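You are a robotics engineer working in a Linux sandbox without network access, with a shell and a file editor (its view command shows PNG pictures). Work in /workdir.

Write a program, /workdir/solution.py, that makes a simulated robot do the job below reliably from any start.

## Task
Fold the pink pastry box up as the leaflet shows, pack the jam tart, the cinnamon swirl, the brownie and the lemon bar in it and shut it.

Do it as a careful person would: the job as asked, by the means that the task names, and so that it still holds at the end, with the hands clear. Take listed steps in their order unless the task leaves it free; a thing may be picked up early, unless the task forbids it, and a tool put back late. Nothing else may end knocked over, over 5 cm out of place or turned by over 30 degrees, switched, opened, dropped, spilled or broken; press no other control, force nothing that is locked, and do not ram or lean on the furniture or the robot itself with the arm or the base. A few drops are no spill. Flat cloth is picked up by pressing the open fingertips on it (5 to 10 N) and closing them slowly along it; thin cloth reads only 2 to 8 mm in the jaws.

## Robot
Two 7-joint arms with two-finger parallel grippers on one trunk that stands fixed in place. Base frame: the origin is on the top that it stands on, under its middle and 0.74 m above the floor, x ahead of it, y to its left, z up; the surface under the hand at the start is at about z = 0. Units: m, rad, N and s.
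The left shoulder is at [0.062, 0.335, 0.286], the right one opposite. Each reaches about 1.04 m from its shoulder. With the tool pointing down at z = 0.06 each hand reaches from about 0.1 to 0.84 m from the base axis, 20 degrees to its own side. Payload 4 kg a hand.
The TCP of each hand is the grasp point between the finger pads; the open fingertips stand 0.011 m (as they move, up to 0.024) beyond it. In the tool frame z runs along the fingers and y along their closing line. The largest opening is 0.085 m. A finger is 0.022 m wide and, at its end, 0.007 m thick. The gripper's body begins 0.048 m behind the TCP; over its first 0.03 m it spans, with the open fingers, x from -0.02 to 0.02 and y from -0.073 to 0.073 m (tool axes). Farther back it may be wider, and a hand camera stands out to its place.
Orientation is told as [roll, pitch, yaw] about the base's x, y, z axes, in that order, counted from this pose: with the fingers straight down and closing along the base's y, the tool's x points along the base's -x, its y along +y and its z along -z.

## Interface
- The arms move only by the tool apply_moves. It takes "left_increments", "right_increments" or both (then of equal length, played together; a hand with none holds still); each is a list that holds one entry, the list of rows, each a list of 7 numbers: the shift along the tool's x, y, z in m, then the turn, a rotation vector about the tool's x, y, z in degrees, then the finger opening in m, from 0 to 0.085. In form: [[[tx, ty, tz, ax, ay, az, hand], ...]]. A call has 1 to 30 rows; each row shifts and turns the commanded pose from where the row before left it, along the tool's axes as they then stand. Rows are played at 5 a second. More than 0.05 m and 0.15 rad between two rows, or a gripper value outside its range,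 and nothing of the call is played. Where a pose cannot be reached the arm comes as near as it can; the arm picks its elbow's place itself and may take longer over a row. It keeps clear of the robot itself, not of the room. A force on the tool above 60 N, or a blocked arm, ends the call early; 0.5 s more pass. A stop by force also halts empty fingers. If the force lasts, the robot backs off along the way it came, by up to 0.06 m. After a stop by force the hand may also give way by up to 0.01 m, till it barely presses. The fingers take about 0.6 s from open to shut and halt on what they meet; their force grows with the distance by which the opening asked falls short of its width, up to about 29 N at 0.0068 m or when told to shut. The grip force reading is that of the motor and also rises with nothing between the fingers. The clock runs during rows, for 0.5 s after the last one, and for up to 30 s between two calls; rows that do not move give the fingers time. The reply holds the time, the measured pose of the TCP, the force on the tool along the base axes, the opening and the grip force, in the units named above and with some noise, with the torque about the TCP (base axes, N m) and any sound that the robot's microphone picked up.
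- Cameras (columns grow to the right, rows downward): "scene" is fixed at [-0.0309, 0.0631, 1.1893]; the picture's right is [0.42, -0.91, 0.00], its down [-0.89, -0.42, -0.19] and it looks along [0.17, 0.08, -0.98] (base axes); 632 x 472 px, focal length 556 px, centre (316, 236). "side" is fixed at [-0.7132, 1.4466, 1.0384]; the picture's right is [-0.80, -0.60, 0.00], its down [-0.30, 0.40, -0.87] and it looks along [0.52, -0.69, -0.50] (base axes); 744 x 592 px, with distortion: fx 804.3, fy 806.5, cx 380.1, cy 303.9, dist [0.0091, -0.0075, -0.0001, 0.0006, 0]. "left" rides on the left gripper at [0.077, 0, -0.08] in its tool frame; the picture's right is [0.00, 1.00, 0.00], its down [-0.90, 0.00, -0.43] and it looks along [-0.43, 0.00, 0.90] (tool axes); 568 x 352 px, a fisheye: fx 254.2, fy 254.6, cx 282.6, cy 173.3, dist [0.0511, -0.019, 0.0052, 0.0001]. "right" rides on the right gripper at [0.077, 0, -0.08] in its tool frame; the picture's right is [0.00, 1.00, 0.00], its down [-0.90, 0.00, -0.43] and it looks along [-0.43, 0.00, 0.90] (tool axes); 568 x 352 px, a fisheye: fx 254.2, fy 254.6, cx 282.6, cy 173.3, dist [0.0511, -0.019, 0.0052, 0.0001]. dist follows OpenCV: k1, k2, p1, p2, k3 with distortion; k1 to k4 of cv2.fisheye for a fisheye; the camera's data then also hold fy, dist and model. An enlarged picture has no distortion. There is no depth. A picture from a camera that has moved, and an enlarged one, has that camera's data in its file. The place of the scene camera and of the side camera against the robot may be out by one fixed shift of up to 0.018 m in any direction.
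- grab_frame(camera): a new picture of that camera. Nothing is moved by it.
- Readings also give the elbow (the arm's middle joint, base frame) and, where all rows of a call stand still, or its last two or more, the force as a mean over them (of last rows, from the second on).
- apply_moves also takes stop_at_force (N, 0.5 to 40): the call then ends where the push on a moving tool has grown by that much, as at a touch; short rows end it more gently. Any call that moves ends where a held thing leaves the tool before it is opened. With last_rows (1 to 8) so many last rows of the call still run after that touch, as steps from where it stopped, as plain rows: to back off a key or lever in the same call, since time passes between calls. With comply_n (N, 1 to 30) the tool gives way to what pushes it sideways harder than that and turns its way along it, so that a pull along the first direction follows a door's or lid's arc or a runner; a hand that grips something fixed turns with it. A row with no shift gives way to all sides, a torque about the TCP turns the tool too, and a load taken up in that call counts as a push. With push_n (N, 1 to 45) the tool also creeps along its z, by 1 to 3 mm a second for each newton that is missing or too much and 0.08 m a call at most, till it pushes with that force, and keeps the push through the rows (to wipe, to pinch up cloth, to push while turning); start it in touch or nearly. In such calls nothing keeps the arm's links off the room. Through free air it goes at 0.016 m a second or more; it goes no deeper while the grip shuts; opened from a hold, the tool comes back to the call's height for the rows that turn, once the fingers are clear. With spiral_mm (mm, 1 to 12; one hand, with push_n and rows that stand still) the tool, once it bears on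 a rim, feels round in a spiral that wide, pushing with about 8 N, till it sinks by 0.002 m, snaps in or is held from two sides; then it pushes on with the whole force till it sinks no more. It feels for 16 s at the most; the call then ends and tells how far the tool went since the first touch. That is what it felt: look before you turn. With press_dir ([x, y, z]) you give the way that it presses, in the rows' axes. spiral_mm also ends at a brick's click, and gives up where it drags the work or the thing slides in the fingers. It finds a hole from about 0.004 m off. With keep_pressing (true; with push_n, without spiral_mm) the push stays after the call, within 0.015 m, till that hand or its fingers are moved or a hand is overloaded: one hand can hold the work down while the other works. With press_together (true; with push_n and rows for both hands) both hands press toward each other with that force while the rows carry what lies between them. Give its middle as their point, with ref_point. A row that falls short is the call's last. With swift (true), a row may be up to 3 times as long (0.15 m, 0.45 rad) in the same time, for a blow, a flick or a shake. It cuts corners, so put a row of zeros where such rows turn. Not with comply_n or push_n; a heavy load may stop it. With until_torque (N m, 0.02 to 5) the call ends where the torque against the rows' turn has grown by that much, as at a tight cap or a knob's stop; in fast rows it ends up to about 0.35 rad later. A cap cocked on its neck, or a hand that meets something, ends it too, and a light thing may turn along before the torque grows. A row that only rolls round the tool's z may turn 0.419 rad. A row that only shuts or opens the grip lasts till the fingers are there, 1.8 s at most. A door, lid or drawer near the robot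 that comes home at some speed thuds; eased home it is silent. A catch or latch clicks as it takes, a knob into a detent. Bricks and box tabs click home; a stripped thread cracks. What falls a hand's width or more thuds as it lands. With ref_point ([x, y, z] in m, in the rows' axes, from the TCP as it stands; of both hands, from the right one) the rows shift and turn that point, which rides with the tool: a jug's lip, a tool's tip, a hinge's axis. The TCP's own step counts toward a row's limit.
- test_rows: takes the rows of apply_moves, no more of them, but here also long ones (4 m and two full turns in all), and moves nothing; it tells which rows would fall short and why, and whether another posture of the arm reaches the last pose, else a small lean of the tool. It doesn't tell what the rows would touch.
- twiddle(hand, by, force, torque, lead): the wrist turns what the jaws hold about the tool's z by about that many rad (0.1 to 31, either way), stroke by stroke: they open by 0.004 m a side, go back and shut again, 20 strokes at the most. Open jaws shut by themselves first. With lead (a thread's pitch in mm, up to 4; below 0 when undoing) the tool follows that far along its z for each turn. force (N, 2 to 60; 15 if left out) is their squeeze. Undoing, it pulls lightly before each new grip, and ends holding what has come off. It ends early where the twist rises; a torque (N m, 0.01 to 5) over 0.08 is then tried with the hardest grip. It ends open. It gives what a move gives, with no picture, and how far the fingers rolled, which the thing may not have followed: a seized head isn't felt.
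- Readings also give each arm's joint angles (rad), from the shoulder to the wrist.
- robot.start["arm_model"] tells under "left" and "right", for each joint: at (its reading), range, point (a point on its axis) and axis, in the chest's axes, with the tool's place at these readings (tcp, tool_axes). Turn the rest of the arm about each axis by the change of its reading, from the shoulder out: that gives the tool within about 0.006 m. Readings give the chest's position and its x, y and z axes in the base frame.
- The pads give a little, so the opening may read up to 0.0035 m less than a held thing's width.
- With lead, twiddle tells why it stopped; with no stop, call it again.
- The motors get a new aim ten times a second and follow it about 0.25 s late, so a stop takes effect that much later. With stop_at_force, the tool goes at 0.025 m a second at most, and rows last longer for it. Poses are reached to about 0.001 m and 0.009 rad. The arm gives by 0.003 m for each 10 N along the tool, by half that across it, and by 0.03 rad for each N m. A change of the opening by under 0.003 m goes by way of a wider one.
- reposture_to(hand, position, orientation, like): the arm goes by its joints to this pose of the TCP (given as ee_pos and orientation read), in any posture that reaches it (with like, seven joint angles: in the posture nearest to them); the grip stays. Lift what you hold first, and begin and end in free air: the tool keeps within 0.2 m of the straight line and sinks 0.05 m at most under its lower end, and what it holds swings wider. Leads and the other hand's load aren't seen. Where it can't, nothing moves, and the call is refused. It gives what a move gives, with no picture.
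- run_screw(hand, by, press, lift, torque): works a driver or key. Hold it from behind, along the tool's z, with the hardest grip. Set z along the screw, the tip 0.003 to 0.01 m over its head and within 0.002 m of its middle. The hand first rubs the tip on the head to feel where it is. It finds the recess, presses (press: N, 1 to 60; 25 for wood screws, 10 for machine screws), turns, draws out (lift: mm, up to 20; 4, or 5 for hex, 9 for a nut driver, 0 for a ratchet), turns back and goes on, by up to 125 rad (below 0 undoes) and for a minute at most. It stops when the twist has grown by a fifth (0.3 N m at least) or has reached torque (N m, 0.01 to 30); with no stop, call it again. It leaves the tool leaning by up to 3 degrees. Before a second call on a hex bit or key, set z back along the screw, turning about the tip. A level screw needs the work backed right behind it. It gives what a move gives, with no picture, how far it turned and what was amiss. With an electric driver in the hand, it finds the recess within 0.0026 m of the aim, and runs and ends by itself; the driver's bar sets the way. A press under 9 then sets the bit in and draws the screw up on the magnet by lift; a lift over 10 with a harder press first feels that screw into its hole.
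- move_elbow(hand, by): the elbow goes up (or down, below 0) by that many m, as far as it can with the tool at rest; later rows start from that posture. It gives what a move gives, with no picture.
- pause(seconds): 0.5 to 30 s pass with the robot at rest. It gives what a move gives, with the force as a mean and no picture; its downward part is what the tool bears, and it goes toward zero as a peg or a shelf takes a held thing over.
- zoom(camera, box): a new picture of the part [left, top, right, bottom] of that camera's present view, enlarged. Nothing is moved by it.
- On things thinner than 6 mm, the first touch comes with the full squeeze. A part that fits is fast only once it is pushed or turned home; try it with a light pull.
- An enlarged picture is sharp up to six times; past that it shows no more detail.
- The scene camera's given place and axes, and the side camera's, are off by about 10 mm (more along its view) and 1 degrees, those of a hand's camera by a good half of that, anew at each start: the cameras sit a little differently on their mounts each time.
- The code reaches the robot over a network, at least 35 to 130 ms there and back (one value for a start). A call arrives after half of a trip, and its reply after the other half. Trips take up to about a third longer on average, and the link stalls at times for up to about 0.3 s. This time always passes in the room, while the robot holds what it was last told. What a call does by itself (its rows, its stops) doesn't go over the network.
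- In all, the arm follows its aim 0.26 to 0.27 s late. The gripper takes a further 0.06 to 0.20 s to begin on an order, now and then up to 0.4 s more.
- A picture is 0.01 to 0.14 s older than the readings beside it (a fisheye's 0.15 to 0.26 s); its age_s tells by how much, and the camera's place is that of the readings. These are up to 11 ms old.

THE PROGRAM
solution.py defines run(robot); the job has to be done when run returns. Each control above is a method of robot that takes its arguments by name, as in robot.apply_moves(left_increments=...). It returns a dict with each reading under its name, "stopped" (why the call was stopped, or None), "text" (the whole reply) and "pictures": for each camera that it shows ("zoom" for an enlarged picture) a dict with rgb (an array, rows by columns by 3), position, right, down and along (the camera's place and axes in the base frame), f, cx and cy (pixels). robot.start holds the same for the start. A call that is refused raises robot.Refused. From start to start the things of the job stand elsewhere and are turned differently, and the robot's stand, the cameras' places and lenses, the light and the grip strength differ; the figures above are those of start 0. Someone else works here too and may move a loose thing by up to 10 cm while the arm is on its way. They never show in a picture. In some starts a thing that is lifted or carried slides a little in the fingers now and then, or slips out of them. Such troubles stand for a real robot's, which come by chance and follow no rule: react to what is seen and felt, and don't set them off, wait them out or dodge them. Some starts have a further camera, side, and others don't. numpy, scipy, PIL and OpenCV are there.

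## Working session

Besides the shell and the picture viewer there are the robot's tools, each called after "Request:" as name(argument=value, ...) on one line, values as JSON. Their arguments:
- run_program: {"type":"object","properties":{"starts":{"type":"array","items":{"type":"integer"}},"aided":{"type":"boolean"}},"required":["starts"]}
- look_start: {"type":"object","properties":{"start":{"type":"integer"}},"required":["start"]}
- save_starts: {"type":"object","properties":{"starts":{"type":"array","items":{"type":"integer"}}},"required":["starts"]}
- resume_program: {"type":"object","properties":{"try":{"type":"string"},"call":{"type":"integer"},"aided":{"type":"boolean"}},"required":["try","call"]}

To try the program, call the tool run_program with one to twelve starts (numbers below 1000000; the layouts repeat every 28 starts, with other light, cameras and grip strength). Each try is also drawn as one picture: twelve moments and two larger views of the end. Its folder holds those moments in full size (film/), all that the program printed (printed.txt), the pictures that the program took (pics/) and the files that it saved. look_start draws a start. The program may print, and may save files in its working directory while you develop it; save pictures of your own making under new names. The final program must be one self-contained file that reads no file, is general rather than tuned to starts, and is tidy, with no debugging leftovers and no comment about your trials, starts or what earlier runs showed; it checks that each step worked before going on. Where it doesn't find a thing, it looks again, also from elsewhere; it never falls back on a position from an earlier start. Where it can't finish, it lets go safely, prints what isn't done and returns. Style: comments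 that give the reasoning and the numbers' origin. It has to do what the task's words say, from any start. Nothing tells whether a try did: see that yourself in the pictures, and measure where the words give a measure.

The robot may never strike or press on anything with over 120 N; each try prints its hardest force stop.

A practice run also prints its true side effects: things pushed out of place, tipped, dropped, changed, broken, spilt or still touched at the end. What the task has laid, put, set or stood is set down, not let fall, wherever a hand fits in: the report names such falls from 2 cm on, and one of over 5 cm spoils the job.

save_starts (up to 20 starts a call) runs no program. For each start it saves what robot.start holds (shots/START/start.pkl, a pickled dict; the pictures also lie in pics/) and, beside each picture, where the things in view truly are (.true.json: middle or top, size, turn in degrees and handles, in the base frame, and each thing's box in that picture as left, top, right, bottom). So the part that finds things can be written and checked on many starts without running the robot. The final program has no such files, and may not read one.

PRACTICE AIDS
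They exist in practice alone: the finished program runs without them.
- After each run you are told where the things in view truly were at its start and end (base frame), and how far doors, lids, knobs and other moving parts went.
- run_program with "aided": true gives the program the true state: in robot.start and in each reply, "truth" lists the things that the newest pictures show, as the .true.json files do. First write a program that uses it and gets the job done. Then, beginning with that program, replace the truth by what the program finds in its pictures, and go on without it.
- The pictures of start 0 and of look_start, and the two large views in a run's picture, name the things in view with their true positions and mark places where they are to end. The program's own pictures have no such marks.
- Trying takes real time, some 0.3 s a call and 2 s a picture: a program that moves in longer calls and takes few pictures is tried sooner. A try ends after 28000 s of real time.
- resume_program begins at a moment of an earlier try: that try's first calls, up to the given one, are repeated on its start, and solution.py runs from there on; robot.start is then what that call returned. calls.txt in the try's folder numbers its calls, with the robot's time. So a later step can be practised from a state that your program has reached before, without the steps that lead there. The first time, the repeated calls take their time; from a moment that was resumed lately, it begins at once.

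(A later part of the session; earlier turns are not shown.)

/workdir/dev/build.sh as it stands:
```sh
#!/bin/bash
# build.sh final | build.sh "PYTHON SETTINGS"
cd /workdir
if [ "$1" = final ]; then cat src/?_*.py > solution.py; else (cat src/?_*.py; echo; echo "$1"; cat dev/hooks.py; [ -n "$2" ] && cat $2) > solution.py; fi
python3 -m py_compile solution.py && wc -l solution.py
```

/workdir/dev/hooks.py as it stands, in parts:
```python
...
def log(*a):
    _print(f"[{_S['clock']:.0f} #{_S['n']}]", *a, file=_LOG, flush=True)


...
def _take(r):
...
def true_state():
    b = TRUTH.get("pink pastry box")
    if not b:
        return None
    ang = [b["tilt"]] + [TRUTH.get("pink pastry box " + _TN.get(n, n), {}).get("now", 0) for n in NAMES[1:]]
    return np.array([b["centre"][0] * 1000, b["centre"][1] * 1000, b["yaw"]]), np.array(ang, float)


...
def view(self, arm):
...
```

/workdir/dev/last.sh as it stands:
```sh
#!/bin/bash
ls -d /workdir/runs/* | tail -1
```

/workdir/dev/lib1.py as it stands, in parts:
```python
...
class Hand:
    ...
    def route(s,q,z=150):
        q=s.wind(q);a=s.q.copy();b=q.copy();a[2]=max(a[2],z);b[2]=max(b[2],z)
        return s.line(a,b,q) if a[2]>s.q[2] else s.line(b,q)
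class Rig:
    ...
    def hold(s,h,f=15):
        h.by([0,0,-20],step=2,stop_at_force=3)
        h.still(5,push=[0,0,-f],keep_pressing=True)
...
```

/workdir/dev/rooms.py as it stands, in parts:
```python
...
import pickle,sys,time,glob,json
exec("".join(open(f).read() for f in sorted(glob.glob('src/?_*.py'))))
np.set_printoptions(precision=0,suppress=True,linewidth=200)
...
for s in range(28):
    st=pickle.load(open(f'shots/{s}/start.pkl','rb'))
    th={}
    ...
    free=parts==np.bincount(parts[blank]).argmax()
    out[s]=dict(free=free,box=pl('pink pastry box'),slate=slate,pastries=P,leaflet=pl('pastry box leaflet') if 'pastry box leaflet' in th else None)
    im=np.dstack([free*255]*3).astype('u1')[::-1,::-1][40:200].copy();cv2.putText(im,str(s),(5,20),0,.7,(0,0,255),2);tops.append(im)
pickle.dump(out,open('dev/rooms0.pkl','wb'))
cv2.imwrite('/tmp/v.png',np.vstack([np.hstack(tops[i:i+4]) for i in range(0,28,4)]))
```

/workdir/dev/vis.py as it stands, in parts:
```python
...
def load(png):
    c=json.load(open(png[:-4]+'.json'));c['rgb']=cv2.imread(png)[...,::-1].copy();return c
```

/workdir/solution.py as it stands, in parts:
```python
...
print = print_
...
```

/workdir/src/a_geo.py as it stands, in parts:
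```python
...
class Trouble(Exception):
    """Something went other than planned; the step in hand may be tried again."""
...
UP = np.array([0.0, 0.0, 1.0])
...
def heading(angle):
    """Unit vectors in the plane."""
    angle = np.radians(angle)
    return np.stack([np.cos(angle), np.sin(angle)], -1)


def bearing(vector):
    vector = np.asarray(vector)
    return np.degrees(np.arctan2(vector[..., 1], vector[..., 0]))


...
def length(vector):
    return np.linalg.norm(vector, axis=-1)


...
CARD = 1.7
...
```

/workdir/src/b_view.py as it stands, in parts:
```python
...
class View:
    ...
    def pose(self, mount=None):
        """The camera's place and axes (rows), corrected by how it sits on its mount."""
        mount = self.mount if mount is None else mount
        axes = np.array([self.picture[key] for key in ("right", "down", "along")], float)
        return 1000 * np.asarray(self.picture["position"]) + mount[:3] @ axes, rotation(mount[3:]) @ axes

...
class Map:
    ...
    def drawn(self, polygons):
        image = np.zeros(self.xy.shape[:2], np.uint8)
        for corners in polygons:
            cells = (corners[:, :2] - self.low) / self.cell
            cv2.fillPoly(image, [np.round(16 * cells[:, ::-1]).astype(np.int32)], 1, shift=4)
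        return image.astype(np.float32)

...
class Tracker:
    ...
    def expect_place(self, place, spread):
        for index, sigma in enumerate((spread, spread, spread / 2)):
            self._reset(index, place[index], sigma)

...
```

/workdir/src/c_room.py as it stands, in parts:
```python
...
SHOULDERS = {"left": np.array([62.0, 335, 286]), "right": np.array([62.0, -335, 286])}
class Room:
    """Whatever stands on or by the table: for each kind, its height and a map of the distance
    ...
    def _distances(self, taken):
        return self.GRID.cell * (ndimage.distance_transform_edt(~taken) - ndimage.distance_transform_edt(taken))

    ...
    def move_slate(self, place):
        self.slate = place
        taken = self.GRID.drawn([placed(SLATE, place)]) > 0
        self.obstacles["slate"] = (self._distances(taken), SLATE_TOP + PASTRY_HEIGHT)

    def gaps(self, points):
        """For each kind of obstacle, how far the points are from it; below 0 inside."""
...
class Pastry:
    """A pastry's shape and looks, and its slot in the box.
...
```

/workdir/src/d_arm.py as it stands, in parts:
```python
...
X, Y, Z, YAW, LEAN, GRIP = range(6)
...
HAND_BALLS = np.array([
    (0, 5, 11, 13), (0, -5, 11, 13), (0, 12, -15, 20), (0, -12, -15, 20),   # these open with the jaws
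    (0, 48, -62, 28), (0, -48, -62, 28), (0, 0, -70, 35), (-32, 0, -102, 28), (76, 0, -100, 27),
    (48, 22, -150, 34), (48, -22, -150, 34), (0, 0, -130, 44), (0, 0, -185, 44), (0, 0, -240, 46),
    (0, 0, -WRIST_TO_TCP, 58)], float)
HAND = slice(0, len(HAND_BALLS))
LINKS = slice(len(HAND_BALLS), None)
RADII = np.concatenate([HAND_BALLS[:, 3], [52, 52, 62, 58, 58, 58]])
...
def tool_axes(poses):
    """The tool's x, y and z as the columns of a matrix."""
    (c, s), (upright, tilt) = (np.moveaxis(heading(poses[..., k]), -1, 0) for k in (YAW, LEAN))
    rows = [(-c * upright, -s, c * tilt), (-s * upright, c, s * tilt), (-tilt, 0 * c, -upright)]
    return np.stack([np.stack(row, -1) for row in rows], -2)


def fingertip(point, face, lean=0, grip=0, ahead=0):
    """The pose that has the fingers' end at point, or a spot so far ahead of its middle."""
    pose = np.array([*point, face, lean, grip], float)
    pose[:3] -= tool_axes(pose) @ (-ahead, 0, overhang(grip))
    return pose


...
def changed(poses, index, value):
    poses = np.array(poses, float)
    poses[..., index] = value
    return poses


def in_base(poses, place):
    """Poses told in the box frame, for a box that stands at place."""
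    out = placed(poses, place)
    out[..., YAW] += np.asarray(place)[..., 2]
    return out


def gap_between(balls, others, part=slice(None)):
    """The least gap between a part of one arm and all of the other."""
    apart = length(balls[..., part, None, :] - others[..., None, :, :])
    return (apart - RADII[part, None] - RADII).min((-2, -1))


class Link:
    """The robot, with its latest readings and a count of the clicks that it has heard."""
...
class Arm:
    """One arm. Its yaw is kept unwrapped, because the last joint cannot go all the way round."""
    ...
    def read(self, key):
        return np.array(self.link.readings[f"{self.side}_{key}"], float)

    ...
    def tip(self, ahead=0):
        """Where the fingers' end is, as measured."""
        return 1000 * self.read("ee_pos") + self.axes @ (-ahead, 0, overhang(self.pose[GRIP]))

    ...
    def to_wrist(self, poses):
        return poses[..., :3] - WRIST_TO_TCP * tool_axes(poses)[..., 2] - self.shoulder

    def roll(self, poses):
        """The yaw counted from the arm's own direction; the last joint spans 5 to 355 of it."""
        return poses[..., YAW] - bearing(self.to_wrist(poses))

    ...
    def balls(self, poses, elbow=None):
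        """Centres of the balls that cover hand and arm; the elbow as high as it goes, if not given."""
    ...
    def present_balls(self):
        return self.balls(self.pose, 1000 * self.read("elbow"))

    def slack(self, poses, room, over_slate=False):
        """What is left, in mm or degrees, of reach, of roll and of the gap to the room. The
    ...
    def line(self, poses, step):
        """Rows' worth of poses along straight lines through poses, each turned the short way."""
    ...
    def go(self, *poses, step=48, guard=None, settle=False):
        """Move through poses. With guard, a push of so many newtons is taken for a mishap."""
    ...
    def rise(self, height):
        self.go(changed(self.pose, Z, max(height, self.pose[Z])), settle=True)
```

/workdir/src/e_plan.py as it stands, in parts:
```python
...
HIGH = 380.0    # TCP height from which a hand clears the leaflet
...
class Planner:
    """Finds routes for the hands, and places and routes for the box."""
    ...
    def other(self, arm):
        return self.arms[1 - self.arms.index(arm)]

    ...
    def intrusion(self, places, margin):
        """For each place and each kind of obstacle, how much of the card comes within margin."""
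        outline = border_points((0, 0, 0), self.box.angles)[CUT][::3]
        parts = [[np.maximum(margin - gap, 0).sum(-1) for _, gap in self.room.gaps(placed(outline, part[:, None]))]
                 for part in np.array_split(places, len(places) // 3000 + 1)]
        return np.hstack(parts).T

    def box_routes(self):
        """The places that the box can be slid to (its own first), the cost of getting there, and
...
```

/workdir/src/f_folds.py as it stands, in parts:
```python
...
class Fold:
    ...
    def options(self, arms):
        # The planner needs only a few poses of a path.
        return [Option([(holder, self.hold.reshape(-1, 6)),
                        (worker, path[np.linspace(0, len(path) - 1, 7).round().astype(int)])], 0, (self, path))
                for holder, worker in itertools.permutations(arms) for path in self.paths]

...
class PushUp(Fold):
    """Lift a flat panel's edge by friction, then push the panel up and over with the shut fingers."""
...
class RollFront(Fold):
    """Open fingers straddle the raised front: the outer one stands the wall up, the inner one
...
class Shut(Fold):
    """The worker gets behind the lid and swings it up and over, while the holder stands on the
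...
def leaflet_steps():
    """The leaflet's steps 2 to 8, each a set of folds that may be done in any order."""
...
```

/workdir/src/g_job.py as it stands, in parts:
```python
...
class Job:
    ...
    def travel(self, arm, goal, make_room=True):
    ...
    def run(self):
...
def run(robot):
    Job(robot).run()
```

View /tmp/v.png

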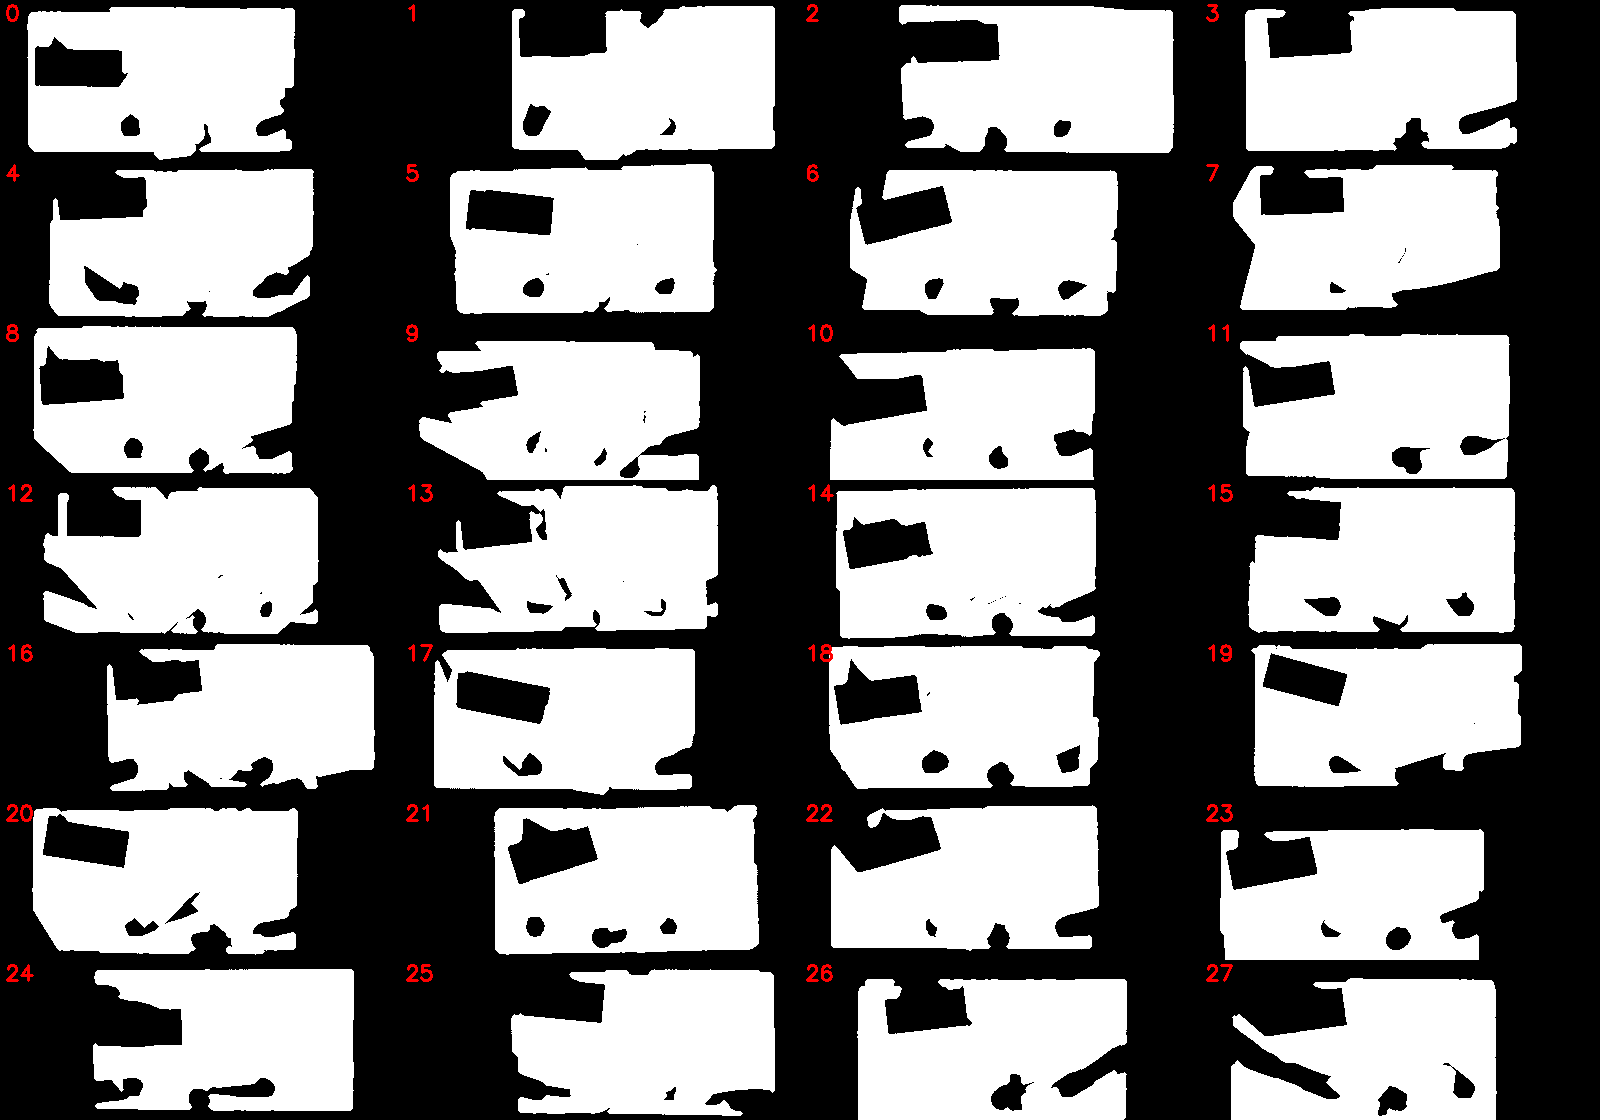

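```bash
cd /workdir && cat > dev/mock.py <<'EOF'
# kinematic dry run of the planning: python3 dev/mock.py [-v] starts...
import pickle,sys,time,glob,json,os
_dir=os.getcwd()
open('/tmp/prog.py','w').write("".join(open(f).read() for f in sorted(glob.glob('src/?_*.py'))))
exec(compile(open('/tmp/prog.py').read(),'/tmp/prog.py','exec'))
np.set_printoptions(precision=0,suppress=True,linewidth=200)
ROOMS=pickle.load(open('dev/rooms0.pkl','rb'))
VERB='-v' in sys.argv
class Bot:
    class Refused(Exception): pass
S={}
def setup(job,s):
    r=ROOMS[s];G=Room.GRID;room=job.room
    corners=cv2.boxPoints(cv2.minAreaRect(G.xy[r['free']].astype('f4')))
    table=G.drawn([corners])>0
    a,b=sorted(corners[np.argsort(corners[:,0])[2:]],key=lambda c:c[1])
    room.obstacles['wall']=((G.xy-a)@heading(bearing(b-a)+90),np.inf)
    hole=ndimage.binary_opening(table&~r['free']&(G.xy[...,0]>200)&(G.xy[...,1]>-100),np.ones((16,16)))
    hole=ndimage.binary_dilation(hole,iterations=3)&~r['free']
    room.obstacles['clutter']=(room._distances((hole|~table)&(G.xy[...,0]>=90)),room.CLUTTER_HEIGHT)
    room.move_slate(r['slate']);job.box.expect_place(r['box'],1)
    for p in job.pastries: p.place=r['pastries'][p.name].copy()
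def read(self,key):
    if not hasattr(self,'axes'): return np.array(self.link.readings[f'{self.side}_{key}'],float)
    if key=='ee_pos': return self.pose[:3]/1000
    if key=='elbow': return self.balls(self.pose)[len(HAND_BALLS)+2]/1000
    return np.array(0.)
_sync=Arm.sync
def sync(self):
    if not hasattr(self,'axes'): _sync(self)
def play(self,path,push=None,**o):
    job=S['job'];P=np.array(path);S['rows']+=len(P);S['calls']+=1+(len(P)-1)//30
    span=length(self.to_wrist(P));roll=self.roll(P)
    if span.min()<245 or span.max()>735 or roll.min()<5 or roll.max()>355:
        raise Trouble(f'MOCK short {self.side} span {span.min():.0f} {span.max():.0f} roll {roll.min():.0f} {roll.max():.0f} {P[-1]}')
    B=self.balls(P);oth=job.planner.other(self).present_balls()
    g=gap_between(B,oth).min()
    if g<-12: S['warn'].append(f'{S["tag"]}: arms {g:.0f}')
    for kind,gap in job.room.gaps(B):
        m=(gap-RADII)[...,slice(None) if kind in('wall','clutter') else HAND].min()
        if m<-3 and kind!='slate': S['warn'].append(f'{S["tag"]}: {kind} {m:.0f}')
    self.pose=P[-1].copy();self.axes=tool_axes(self.pose);return True
def touch_down(self,h): self.pose[Z]+=h-self.tip()[2]
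def jaws(self): return S['w'] if self.pose[GRIP]>20 else 2.
def press(self,f,keep=False):
    if keep and self.tip()[2]<12: touch_down(self,CARD)
    elif keep: self.pose[Z]-=5
Arm.read,Arm.sync,Arm.play,Arm.touch_down,Arm.jaws,Arm.press=read,sync,play,touch_down,jaws,press
Arm.feel=lambda self,shift,f:self.play([self.pose+np.append(shift,[0,0,0])])
PushUp.lift_edge=lambda *a:None
RollFront.done=lambda *a:True
Link.wait=lambda *a:None
Job.view=lambda s,a:None
Job.look=lambda s,*a,**k:S.__setitem__('pics',S['pics']+1)
def locate(self,*a,**k): S['w']=self.width;return True
Pastry.locate=locate
_choose=Planner.choose
def choose(self,options):
    t=time.time();o,route=_choose(self,options)
    S['tag']=o.tag[0].panel if isinstance(o.tag,tuple) else 'take'
    if len(route)>1: S['moves']+=1
    if VERB: print('  ',S['tag'],[j[0].side[0] for j in o.jobs],route[0],route[-1] if len(route)>1 else 'stay',f'{time.time()-t:.1f}s')
    return o,route
Planner.choose=choose
if os.path.exists('dev/mock_extra.py'): exec(open('dev/mock_extra.py').read())
def one(s):
    r=Bot();r.start=pickle.load(open(f'shots/{s}/start.pkl','rb'))
    job=Job(r);S.update(job=job,rows=0,calls=0,pics=0,moves=0,warn=[],tag='survey',w=0)
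    def survey():
        setup(job,s)
        for side,x,y,yaw in job.SURVEY:
            a=job.arms[list(SHOULDERS).index(side)];a.pose=np.array([x,y,HIGH,yaw,0,0.]);a.axes=tool_axes(a.pose)
    job.survey=survey
    t=time.time();print(f'--- {s}',end=' ' if not VERB else '\n');job.run()
    print('   ',{k:S[k] for k in('rows','calls','pics','moves')},f'{time.time()-t:.0f}s',sorted(set(S['warn']))[:6],flush=True)
if __name__=='__main__':
    for s in [int(a) for a in sys.argv[1:] if a[0]!='-'] or range(28): one(s)
EOF
OMP_NUM_THREADS=1 timeout 500 python3 dev/mock.py -v 4 2>&1 | tail -50
```

```text
--- 4
   left side ['r', 'l'] [197.  54. -91.] [337.  14. -91.] 0.1s
   left side ['r', 'l'] [312.  35. -91.] stay 0.1s
   right side ['l', 'r'] [312.  35. -91.] [332.  95. -81.] 1.5s
   right side ['l', 'r'] [332.  95. -81.] stay 1.4s
   right front ear ['l', 'r'] [332.  95. -81.] [352.  -5.  59.] 1.8s
   right front ear ['l', 'r'] [352.  -5.  59.] stay 1.9s
While trying to fold in the front ears: the hands are in each other's way.
   right front ear ['l', 'r'] [352.  -5.  59.] [312.  55.  59.] 1.8s
   right front ear ['l', 'r'] [312.  55.  59.] stay 1.6s
While trying to fold in the front ears: the right hand has no clear way.
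   left front ear ['r', 'l'] [312.  55.  59.] [352.  95. 129.] 1.8s
   left front ear ['r', 'l'] [352.  95. 129.] stay 1.8s
   right front ear ['l', 'r'] [352.  95. 129.] [372. -65.  59.] 1.8s
   right front ear ['l', 'r'] [372. -65.  59.] stay 1.7s
While trying to fold in the front ears: the hands are in each other's way.
   right front ear ['l', 'r'] [372. -65.  59.] stay 2.0s
While trying to fold in the front ears: the hands are in each other's way.
   right front ear ['l', 'r'] [372. -65.  59.] [352.  95.  49.] 2.5s
   right front ear ['l', 'r'] [352.  95.  49.] stay 2.5s
While trying to fold in the front ears: the right hand has no clear way.
   right front ear ['l', 'r'] [352.  95.  49.] stay 2.5s
While trying to fold in the front ears: the right hand has no clear way.
Not done: fold in the front ears; raise the front wall; lock the inner wall; fold in the back ears; get hold of the lid; raise the back wall; fold the lid's wings; fold the lid's flap; pack the pastries; shut the lid.
    {'rows': 1173, 'calls': 113, 'pics': 22, 'moves': 7} 32s []
```

```bash
cd /workdir && cat > dev/gaps.py <<'EOF'
import glob,sys
exec("".join(open(f).read() for f in sorted(glob.glob('src/?_*.py'))))
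np.set_printoptions(precision=0,suppress=True,linewidth=200)
def hb(p):
    c=HAND_BALLS[:,:3].copy();c[:4,1]+=np.sign(HAND_BALLS[:4,1])*p[GRIP]/2
    return p[:3]+c@tool_axes(p).T
def gap(a,b):
    r=HAND_BALLS[:,3];d=length(hb(a)[:,None]-hb(b))-r[:,None]-r
    i=np.unravel_index(d.argmin(),d.shape);return d.min(),int(i[0]),int(i[1])
def f(g): return f'{g[0]:4.0f}({g[1]},{g[2]})'
if __name__=='__main__':
  for what,folds in leaflet_steps()+[('shut',[Shut()])]:
    for fo in folds[:1]:
        for path in fo.paths:
            H=fo.hold.reshape(-1,6);h=H[0]
            hs=[H[min(len(H)-1,int(round(i*(len(H)-1)/(len(path)-1))))] for i in range(len(path))]
            print(f'{fo.panel:16s}','work',f(min(gap(a,p) for a,p in zip(hs,path))),'Wdescend',f(min(gap(h,changed(path[0],Z,z)) for z in np.linspace(path[0,Z],150,9))),
              'Wrise',f(min(gap(hs[-1],changed(path[-1],Z,z)) for z in np.linspace(path[-1,Z],150,9))),'hover',f(gap(changed(h,Z,150),changed(path[0],Z,150))),'hover end',f(gap(changed(hs[-1],Z,150),changed(path[-1],Z,150))))
EOF
python3 dev/gaps.py; cat dev/e6.py | head -60
```

```text
right side       work   -1(7,7) Wdescend   88(7,7) Wrise   93(7,7) hover   88(7,7) hover end   88(7,7)
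right front ear  work   -1(7,4) Wdescend  111(7,5) Wrise  -13(7,4) hover  116(7,5) hover end    4(7,4)
front wall       work   40(7,7) Wdescend  152(7,7) Wrise  131(7,7) hover  152(7,7) hover end  116(7,7)
inner wall       work   -9(7,4) Wdescend  105(7,4) Wrise    3(7,4) hover  110(7,4) hover end   18(7,4)
inner wall       work   -9(7,5) Wdescend  105(7,5) Wrise    3(7,5) hover  110(7,5) hover end   18(7,5)
right back ear   work  -10(5,5) Wdescend   84(5,4) Wrise  -10(5,5) hover   82(5,4) hover end  -16(5,5)
flap             work    9(7,7) Wdescend   50(7,7) Wrise   53(7,7) hover   50(7,7) hover end   50(7,7)
back wall        work  -15(13,5) Wdescend  158(7,5) Wrise  -19(13,5) hover  162(7,5) hover end  -15(14,14)
back wall        work  -15(13,4) Wdescend  158(7,4) Wrise  -19(13,4) hover  162(7,4) hover end  -15(14,14)
right wing       work   -3(7,7) Wdescend   75(7,7) Wrise   78(7,7) hover   75(7,7) hover end   75(7,7)
flap             work   20(7,7) Wdescend   83(7,7) Wrise   86(7,7) hover   84(7,7) hover end   84(7,7)
lid              work   73(7,7) Wdescend  285(7,7) Wrise   72(7,7) hover  285(7,7) hover end   72(7,7)
def ear(r,sg,fb,W,top=145,dwell=10,rad=38,z=12):
    # sg: +1 right; fb: -1 front, +1 back
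    hinge=np.array([sg*81,fb*64.5])
    def P(a,off=0):
        a=np.radians(a);d=np.array([-sg*np.sin(a),fb*np.cos(a)]);n=np.array([-sg*np.cos(a),-fb*np.sin(a)])
        p=hinge+d*rad-n*(1+off)
        return r.Q((*p,z),np.degrees(np.arctan2(n[1],n[0])),LE)
    mid=W.wind(P(top/2))[3]
    def U(q):
        q[3]=mid+(q[3]-mid+180)%360-180;return q
    a=U(P(0,22));b=a.copy();b[2]=max(110,W.q[2])
    W.go(np.r_[W.q[:2],b[2],W.q[3:]],b,a)
    for a0,a1 in((0,60),(60,110),(110,top)):
        r.play({W:[U(P(t)) for t in np.linspace(a0,a1,8)]});r.say(W,'ear',LE)
    r.take(r.robot.pause(seconds=dwell));r.say(W,'dwell',LE)
    r.play({W:[U(P(t)) for t in np.linspace(top,55,13)]});r.say(W,'rel',LE)
    r.up(W)
def run(robot):
    r=Rig(robot);r.frame();L,R=r.L,r.R
    log(r.ang(),L.q,R.q)
    sg=-1;H=R;W=L;f=0
    r.hold(H) if H.q[2]<40 else (H.go(H.near(r.Q((55,15,8),180))),r.hold(H))
    T=lambda u,z:W.near(r.Q((sg*u,0,z),f,LE))
    W.go(T(115,26));W.go(T(80,28),T(54,26),step=8);r.say(W,'fold',LE)
    r.take(r.robot.pause(seconds=20))
    W.go(T(110,28),step=15);r.say(W,'rel',LE)
    r.up(H,W)
    r.play({L:L.route(r.Q((-35,50,8),-45)),R:R.route(r.Q((120,-100,100),180))});r.hold(L)
    ear(r,1,-1,R,145,10)
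    r.up(L)
    r.play({R:R.route(r.Q((35,50,8),225)),L:L.route(r.Q((-120,-100,100),0))});r.hold(R)
    ear(r,-1,-1,L,155,10)
    r.up(R)
    r.play({R:R.route(r.Q((200,50,150),180)),L:L.route(r.Q((-200,-50,150),0))})
    r.shot('scene');r.shot('side')
```

```bash
cd /workdir && cat > /tmp/t5.py <<'EOF'
import sys
sys.argv=['x']+sys.argv[1:]
__name__='m'
exec(open('dev/mock.py').read())
for s in map(int,sys.argv[1:]):
    r=Bot();r.start=pickle.load(open(f'shots/{s}/start.pkl','rb'))
    job=Job(r);setup(job,s);P=job.planner
    places,trip,before=P.box_routes()
    ok=np.isfinite(trip)&~P.intrusion(places,13).any(1)
    print(s,job.box.place,len(places),np.isfinite(trip).sum(),ok.sum())
    pl=places[ok]
    if not len(pl): continue
    for f in leaflet_steps()[0][1]:
        for o in f.options(job.arms):
            sl=[P.slack(a,p,pl) for a,p in o.jobs]
            a,b=(arm.balls(in_base(poses,pl[:,None])) for arm,poses in o.jobs)
            ap=np.minimum(gap_between(a,b,LINKS),gap_between(b,a,LINKS)).min(1,keepdims=True)
            A=np.hstack(sl+[ap]);i=A.min(1).argmax()
            print('  ',f.panel,[j[0].side[0] for j in o.jobs],pl[i],A[i])
EOF
OMP_NUM_THREADS=1 python3 /tmp/t5.py 1 3 11 12 21 25 26 27 9 10 23
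```

```text
1 [ 118. -160.   34.] 117 9 1
   right side ['l', 'r'] [  78. -100.   34.] [211. 113.  -7.  33. 123.   6.  -4.]
   right side ['r', 'l'] [  78. -100.   34.] [-33.  50.  -7. 129.  50.   6.  35.]
   left side ['l', 'r'] [  78. -100.   34.] [153.  49.  -9. -59.  50.   7.  53.]
   left side ['r', 'l'] [  78. -100.   34.] [ 31. 121.  -9. 183. 113.   7. -21.]
3 [120. 170.  -2.] 112 1 0
11 [246. 163.  44.] 78 66 26
   right side ['l', 'r'] [186. 183.  44.] [-45.  96.  42.  50. 136. -47. -39.]
   right side ['r', 'l'] [186. 183.  44.] [228.  22.  42. -40.  87. -47.  59.]
   left side ['l', 'r'] [226. 183.  44.] [-21.  92.  15. 167.  17.   7.  34.]
   left side ['r', 'l'] [166. 183.  44.] [141. 133.  39. -37. 101. -32. -35.]
12 [195.  81.  40.] 254 254 99
   right side ['l', 'r'] [ 455. -119.   40.] [126.  79.  73. 117. 155.  -4.  -8.]
   right side ['r', 'l'] [295.  41.  40.] [145.   7.  96. 133.  82.  71.  56.]
   left side ['l', 'r'] [295.  41.  40.] [121.  82. 137.  53.   6.  43.  34.]
   left side ['r', 'l'] [295.  21.  40.] [231. 149. 156. 153.  87.  48. -26.]
21 [ 393. -261.   87.] 74 54 40
   right side ['l', 'r'] [ 453. -241.   87.] [-16. 131.  66. 177.  99.   4. -31.]
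   right side ['r', 'l'] [ 453. -261.   87.] [132.  69. 142.  52.  24.  24.  42.]
   left side ['l', 'r'] [ 453. -181.   87.] [119.  28.  38. 135.  58. 131.  70.]
   left side ['r', 'l'] [ 413. -201.   87.] [145. 107.  53. -52. 132.  97. -57.]
25 [ 116. -166.   10.] 96 9 0
26 [168. 150.  47.] 45 45 19
   right side ['l', 'r'] [168. 190.  47.] [-55. 103.  37.  46. 136.  -7. -41.]
   right side ['r', 'l'] [168. 190.  47.] [225.  21.  37. -60.  83.  -7.  52.]
   left side ['l', 'r'] [168. 190.  47.] [-75.  82.  34. 164.  20. -30.  35.]
   left side ['r', 'l'] [168. 190.  47.] [133. 136.  34. -40. 103. -30. -40.]
27 [ 170.  166. -131.] 94 94 56
   right side ['l', 'r'] [ 230.  146. -131.] [ 12.  80.  28. 123.   9.  10.  33.]
   right side ['r', 'l'] [ 250.   46. -131.] [227. 153.  98. 120. 100.  -4. -25.]
   left side ['l', 'r'] [ 330.  -34. -131.] [230.  94.  91. 159. 164.  86. -42.]
   left side ['r', 'l'] [ 250.   46. -131.] [121.   1.  72.  89.  69.  15.  65.]
9 [ 163.  117. -107.] 33 14 4
   right side ['l', 'r'] [ 263.  137. -107.] [ 21.  59. 119. 113.  -8.  -4.  37.]
   right side ['r', 'l'] [ 223.  137. -107.] [166. 163. 105.  49. 119. -11. -68.]
   left side ['l', 'r'] [ 263.  157. -107.] [ 54. 108.  82.  33. 160.   3. -91.]
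   left side ['r', 'l'] [ 263.  137. -107.] [210.  -7.  74.   5.  59.  23.  70.]
10 [ 136.  159. -127.] 42 42 11
   right side ['l', 'r'] [ 236.  139. -127.] [ 18.  76.  97. 113.   4.  12.  33.]
   right side ['r', 'l'] [ 236.   99. -127.] [201. 152. 137.  71. 102.   2. -32.]
   left side ['l', 'r'] [ 256.  179. -127.] [ 17.  89. 101.  19. 150. -14. -58.]
   left side ['r', 'l'] [ 216.  119. -127.] [176.   5.  51.  12.  70.  40.  66.]
23 [ 216.  207. -114.] 51 51 12
   right side ['l', 'r'] [ 156.  307. -114.] [-117.  108.   -0.  125.    2.  -22.  -11.]
   right side ['r', 'l'] [ 156.  287. -114.] [  40.  151.   -7. -109.  107.   -3.  -70.]
   left side ['l', 'r'] [ 156.  287. -114.] [-114.  103.   -1.  -60.  151.  -11.  -58.]
   left side ['r', 'l'] [ 156.  307. -114.] [ 126.    1.  -20. -112.  111.   -2.    9.]
```

```bash
cd /workdir && cat > dev/x1.py <<'EOF'

def run(robot):
    _take(robot.start)
    try:
        job = Job(robot)
        L, R = job.arms
        for a in job.arms: a.rise(320)
        job.travel(R, np.array([300, -450, 380, 180, 0, 0.]))
        def truth():
            job.view(L); t = true_state()[0]; job.box.expect_place(t, 1); return t
        job.travel(L, np.array([300, 60, 250, 180, 0, 85.]))
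        for force, v, face, turn, shift, step in ((12, 50, 270, 0, (80, 0), 8), (12, 50, 270, 30, (0, 0), 4), (20, 50, 270, -30, (0, 0), 4), (20, 50, 270, 30, (30, 30), 7.5),
                                                  (20, -20, 240, -30, (0, 0), 4), (20, -20, 240, 0, (0, -50), 8), (20, 180, 270, 0, (0, 50), 8), (28, 50, 270, 30, (0, 0), 4)):
            t0 = truth()
            p = fingertip((0, v, CARD), face, grip=85)
            L.go(changed(in_base(p, t0), Z, 100), in_base(p + [0, 0, 8, 0, 0, 0], t0), settle=True)
            L.touch_down(CARD)
            L.press(force, keep=True)
            n = int(max(abs(turn), length(np.array(shift))) / step) + 1
            path = [L.pose + np.array([*shift, 0, turn, 0, 0]) * k / n for k in range(1, n + 1)]
            ok = L.play(path, push=-force * UP)
            f, w = L.read("force"), L.jaws()
            L.rise(200)
            t1 = truth()
            moved = (in_base(p, t1) - in_base(p, t0))[[0, 1, 3]]
            log(force, v, turn, shift, ok, "spot moved", moved, f, w, t1)
    except Exception:
        log(_tb.format_exc())
EOF
dev/build.sh "" dev/x1.py
```

```text
1719 solution.py
```

Request:
run_program(starts=[4], aided=true)

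```text
start 4: the program ran to its end; ended at 25 s after 10 calls; force stops 0; side effects: none; picture: runs/037_start4/film.png
truly, at the start (base frame, m): pink pastry box middle [0.197, 0.054, 0.001], turned -91.0 degrees; jam tart middle [0.215, -0.234, 0.017], turned -68.0 degrees; pink pastry box inside top [0.198, 0.054, 0.002], turned -91.0 degrees; cinnamon swirl middle [0.25, -0.31, 0.017], turned -28.0 degrees; brownie middle [0.302, -0.2, 0.017], turned -60.0 degrees; lemon bar middle [0.336, -0.276, 0.017], turned -148.0 degrees; pink pastry box right lid wing middle [0.384, -0.047, 0.001], turned to 0.0 degrees (shut 90.0, open 0.0); pink pastry box right back ear middle [0.289, -0.055, 0.001], turned to 0.0 degrees (shut 90.0, open 0.0); pink pastry box lid middle [0.382, 0.051, 0.001], turned to 0.0 degrees (shut 90.0, open 0.0); pink pastry box back wall middle [0.291, 0.053, 0.001], turned to -0.0 degrees (shut 90.0, open 0.0); pink pastry box lid flap middle [0.468, 0.05, 0.001], turned to 0.0 degrees (shut 90.0, open 0.0); pink pastry box right side middle [0.196, -0.054, 0.001], turned to -0.0 degrees (shut 90.0, open 0.0); pink pastry box left lid wing middle [0.386, 0.15, 0.001], turned to 0.0 degrees (shut 90.0, open 0.0); serving slate middle [0.275, -0.254, 0.004], turned -68.0 degrees; pink pastry box left back ear middle [0.292, 0.16, 0.001], turned to 0.0 degrees (shut 90.0, open 0.0); pink pastry box right front ear middle [0.102, -0.053, 0.001], turned to -0.0 degrees (shut 90.0, open 0.0)
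truly, at the end (base frame, m): pink pastry box middle [0.265, 0.052, 0.001], turned -91.0 degrees; jam tart middle [0.215, -0.234, 0.017], turned -68.0 degrees; pink pastry box inside top [0.266, 0.052, 0.002], turned -91.0 degrees; cinnamon swirl middle [0.25, -0.31, 0.017], turned -28.0 degrees; brownie middle [0.302, -0.2, 0.017], turned -60.0 degrees; lemon bar middle [0.336, -0.276, 0.017], turned -148.0 degrees; pink pastry box back wall middle [0.359, 0.05, 0.001], turned to 0.0 degrees (shut 90.0, open 0.0); pink pastry box left back ear middle [0.36, 0.158, 0.002], turned to 0.5 degrees (shut 90.0, open 0.0); pink pastry box right back ear middle [0.356, -0.057, 0.002], turned to 0.8 degrees (shut 90.0, open 0.0); pink pastry box lid middle [0.449, 0.049, 0.001], turned to -0.0 degrees (shut 90.0, open 0.0); pink pastry box left side middle [0.266, 0.16, 0.001], turned to 0.6 degrees (shut 90.0, open 0.0); pink pastry box right side middle [0.263, -0.056, 0.002], turned to 1.3 degrees (shut 90.0, open 0.0); pink pastry box left lid wing middle [0.454, 0.147, 0.001], turned to 0.2 degrees (shut 90.0, open 0.0); pink pastry box right lid wing middle [0.451, -0.049, 0.001], turned to 0.3 degrees (shut 90.0, open 0.0); pink pastry box front wall middle [0.17, 0.054, 0.001], turned to -0.0 degrees (shut 90.0, open 0.0); pink pastry box wall top middle [0.141, 0.054, 0.001], turned to 0.0 degrees (shut 90.0, open 0.0)
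truly, parts that move: pink pastry box right lid wing turns from 90 (shut) to 0 (open) degrees: 0 at the start, 0 to 0.3 on the way, 0.3 at the end; pink pastry box right back ear turns from 90 (shut) to 0 (open) degrees: 0 at the start, 0 to 0.8 on the way, 0.8 at the end; pink pastry box lid turns from 90 (shut) to 0 (open) degrees: 0 at the start, -0.1 to 0 on the way, -0 at the end; pink pastry box back wall turns from 90 (shut) to 0 (open) degrees: -0 at the start, -0 to 0.1 on the way, 0 at the end; pink pastry box lid flap turns from 90 (shut) to 0 (open) degrees: 0 at the start, 0 to 0 on the way, 0 at the end; pink pastry box right side turns from 90 (shut) to 0 (open) degrees: -0 at the start, -0 to 1.3 on the way, 1.3 at the end; pink pastry box left lid wing turns from 90 (shut) to 0 (open) degrees: 0 at the start, 0 to 0.2 on the way, 0.2 at the end; pink pastry box left back ear turns from 90 (shut) to 0 (open) degrees: 0 at the start, 0 to 0.5 on the way, 0.5 at the end
```

```bash
cd /workdir && cat $(dev/last.sh)/log.txt
```

```text
[25 #10]    TXT stopped in row 3 (left hand): the held thing left the tool; the commanded pose is now the measured one
[25 #10] Traceback (most recent call last):
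  File "solution.py", line 1714, in run
    L.rise(200)
    ~~~~~~^^^^^
  File "solution.py", line 774, in rise
    self.go(changed(self.pose, Z, max(height, self.pose[Z])), settle=True)
    ~~~~~~~^^^^^^^^^^^^^^^^^^^^^^^^^^^^^^^^^^^^^^^^^^^^^^^^^^^^^^^^^^^^^^^
  File "solution.py", line 747, in go
    raise Trouble(f"the {self.side} hand met something")
<run_path>.Trouble: the left hand met something
```

```bash
cd /workdir && python3 - <<'EOF'
s=open('src/d_arm.py').read()
s=s.replace('''        self.go(changed(self.pose, Z, max(height, self.pose[Z])), settle=True)''','''        """Go straight up. Leaving card that both fingers touched stops the call once."""
        goal = changed(self.pose, Z, max(height, self.pose[Z]))
        self.play(self.line([goal], 48))
        self.go(goal, settle=True)''')
open('src/d_arm.py','w').write(s)
EOF
dev/build.sh "" dev/x1.py
```

```text
1722 solution.py
```

Request:
run_program(starts=[4], aided=true)

```text
start 4: the program ran to its end; ended at 103 s after 70 calls; force stops 1, the hardest at 60 N; side effects: none; picture: runs/038_start4/film.png
truly, at the start (base frame, m): pink pastry box middle [0.197, 0.054, 0.001], turned -91.0 degrees; jam tart middle [0.215, -0.234, 0.017], turned -68.0 degrees; pink pastry box inside top [0.198, 0.054, 0.002], turned -91.0 degrees; cinnamon swirl middle [0.25, -0.31, 0.017], turned -28.0 degrees; brownie middle [0.302, -0.2, 0.017], turned -60.0 degrees; lemon bar middle [0.336, -0.276, 0.017], turned -148.0 degrees; pink pastry box right lid wing middle [0.384, -0.047, 0.001], turned to 0.0 degrees (shut 90.0, open 0.0); pink pastry box right back ear middle [0.289, -0.055, 0.001], turned to 0.0 degrees (shut 90.0, open 0.0); pink pastry box lid middle [0.382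, 0.051, 0.001], turned to 0.0 degrees (shut 90.0, open 0.0); pink pastry box back wall middle [0.291, 0.053, 0.001], turned to -0.0 degrees (shut 90.0, open 0.0); pink pastry box lid flap middle [0.468, 0.05, 0.001], turned to 0.0 degrees (shut 90.0, open 0.0); pink pastry box right side middle [0.196, -0.054, 0.001], turned to -0.0 degrees (shut 90.0, open 0.0); pink pastry box left lid wing middle [0.386, 0.15, 0.001], turned to 0.0 degrees (shut 90.0, open 0.0); serving slate middle [0.275, -0.254, 0.004], turned -68.0 degrees; pink pastry box left back ear middle [0.292, 0.16, 0.001], turned to 0.0 degrees (shut 90.0, open 0.0); pink pastry box right front ear middle [0.102, -0.053, 0.001], turned to -0.0 degrees (shut 90.0, open 0.0)
truly, at the end (base frame, m): pink pastry box middle [0.277, 0.043, 0.001], turned -83.0 degrees; jam tart middle [0.215, -0.234, 0.017], turned -68.0 degrees; pink pastry box inside top [0.279, 0.043, 0.002], turned -83.0 degrees; cinnamon swirl middle [0.25, -0.31, 0.017], turned -28.0 degrees; brownie middle [0.302, -0.2, 0.017], turned -60.0 degrees; lemon bar middle [0.336, -0.276, 0.017], turned -148.0 degrees; pink pastry box back wall middle [0.371, 0.055, 0.001], turned to 0.0 degrees (shut 90.0, open 0.0); pink pastry box left back ear middle [0.357, 0.162, 0.001], turned to 0.4 degrees (shut 90.0, open 0.0); pink pastry box left side middle [0.264, 0.15, 0.001], turned to 0.5 degrees (shut 90.0, open 0.0); pink pastry box right back ear middle [0.384, -0.052, 0.001], turned to 0.2 degrees (shut 90.0, open 0.0); pink pastry box right side middle [0.291, -0.064, 0.001], turned to 0.3 degrees (shut 90.0, open 0.0); pink pastry box lid middle [0.461, 0.067, 0.001], turned to -0.0 degrees (shut 90.0, open 0.0); pink pastry box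 front wall middle [0.184, 0.031, 0.001], turned to 0.2 degrees (shut 90.0, open 0.0); pink pastry box left lid wing middle [0.452, 0.164, 0.001], turned to 1.2 degrees (shut 90.0, open 0.0); pink pastry box right lid wing middle [0.476, -0.03, 0.002], turned to 1.4 degrees (shut 90.0, open 0.0); pink pastry box wall top middle [0.155, 0.028, 0.001], turned to 0.0 degrees (shut 90.0, open 0.0)
truly, parts that move: pink pastry box right lid wing turns from 90 (shut) to 0 (open) degrees: 0 at the start, 0 to 1.5 on the way, 1.4 at the end; pink pastry box right back ear turns from 90 (shut) to 0 (open) degrees: 0 at the start, 0 to 0.7 on the way, 0.2 at the end; pink pastry box lid turns from 90 (shut) to 0 (open) degrees: 0 at the start, -0.1 to 0.2 on the way, -0 at the end; pink pastry box back wall turns from 90 (shut) to 0 (open) degrees: -0 at the start, -0.2 to 0.2 on the way, 0 at the end; pink pastry box lid flap turns from 90 (shut) to 0 (open) degrees: 0 at the start, 0 to 0.4 on the way, 0.4 at the end; pink pastry box right side turns from 90 (shut) to 0 (open) degrees: -0 at the start, -0 to 1 on the way, 0.3 at the end; pink pastry box left lid wing turns from 90 (shut) to 0 (open) degrees: 0 at the start, 0 to 1.2 on the way, 1.2 at the end; pink pastry box left back ear turns from 90 (shut) to 0 (open) degrees: 0 at the start, 0 to 0.9 on the way, 0.4 at the end
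```

```bash
cd /workdir && cat $(dev/last.sh)/log.txt
```

```text
[27 #12]    TXT stopped in row 3 (left hand): the held thing left the tool; the commanded pose is now the measured one
[28 #14] 12 50 0 (80, 0) True spot moved [65. -2.  0.] [-4.5  0.4  9.7] 88.2 [262.  52. -91.]
[37 #20]    TXT stopped in row 3 (left hand): the held thing left the tool; the commanded pose is now the measured one
[39 #22] 12 50 30 (0, 0) True spot moved [0.  0.9 1. ] [-0.5 -0.5 10.8] 86.7 [262.  52. -90.]
[48 #28]    TXT stopped in row 3 (left hand): the held thing left the tool; the commanded pose is now the measured one
[50 #30] 20 50 -30 (0, 0) True spot moved [-0.   0.1 -1. ] [-0.9  0.3 18.4] 88.2 [262.  53. -91.]
[57 #35]    TXT stopped in row 5 (left hand): the force on the tool passed its limit at 60 N (the readings are from after the stop); the commanded pose is now the measured one
[60 #38] 20 50 30 (30, 30) False spot moved [7.9 2.5 4. ] [ 0.3 -0.2  2.8] 85.7 [270.  52. -87.]
[69 #44]    TXT stopped in row 3 (left hand): the held thing left the tool; the commanded pose is now the measured one
[71 #46] 20 -20 -30 (0, 0) True spot moved [0. 0. 0.] [ 1.  -0.8 16.8] 87.8 [270.  52. -87.]
[80 #52]    TXT stopped in row 2 (left hand): the held thing left the tool; the commanded pose is now the measured one
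[81 #54] 20 -20 0 (0, -50) True spot moved [  5.1 -39.    3. ] [-1.6  7.  20.9] 86.9 [275.  14. -84.]
[92 #62] 20 180 0 (0, 50) True spot moved [ 2.6 33.1  1. ] [-0.2 -6.9 21.2] 87.1 [278.  44. -83.]
[101 #68]    TXT stopped in row 3 (left hand): the held thing left the tool; the commanded pose is now the measured one
[103 #70] 28 50 30 (0, 0) True spot moved [-1. -1.  0.] [ 0.8  4.1 26.5] 88.1 [277.  43. -83.]
```

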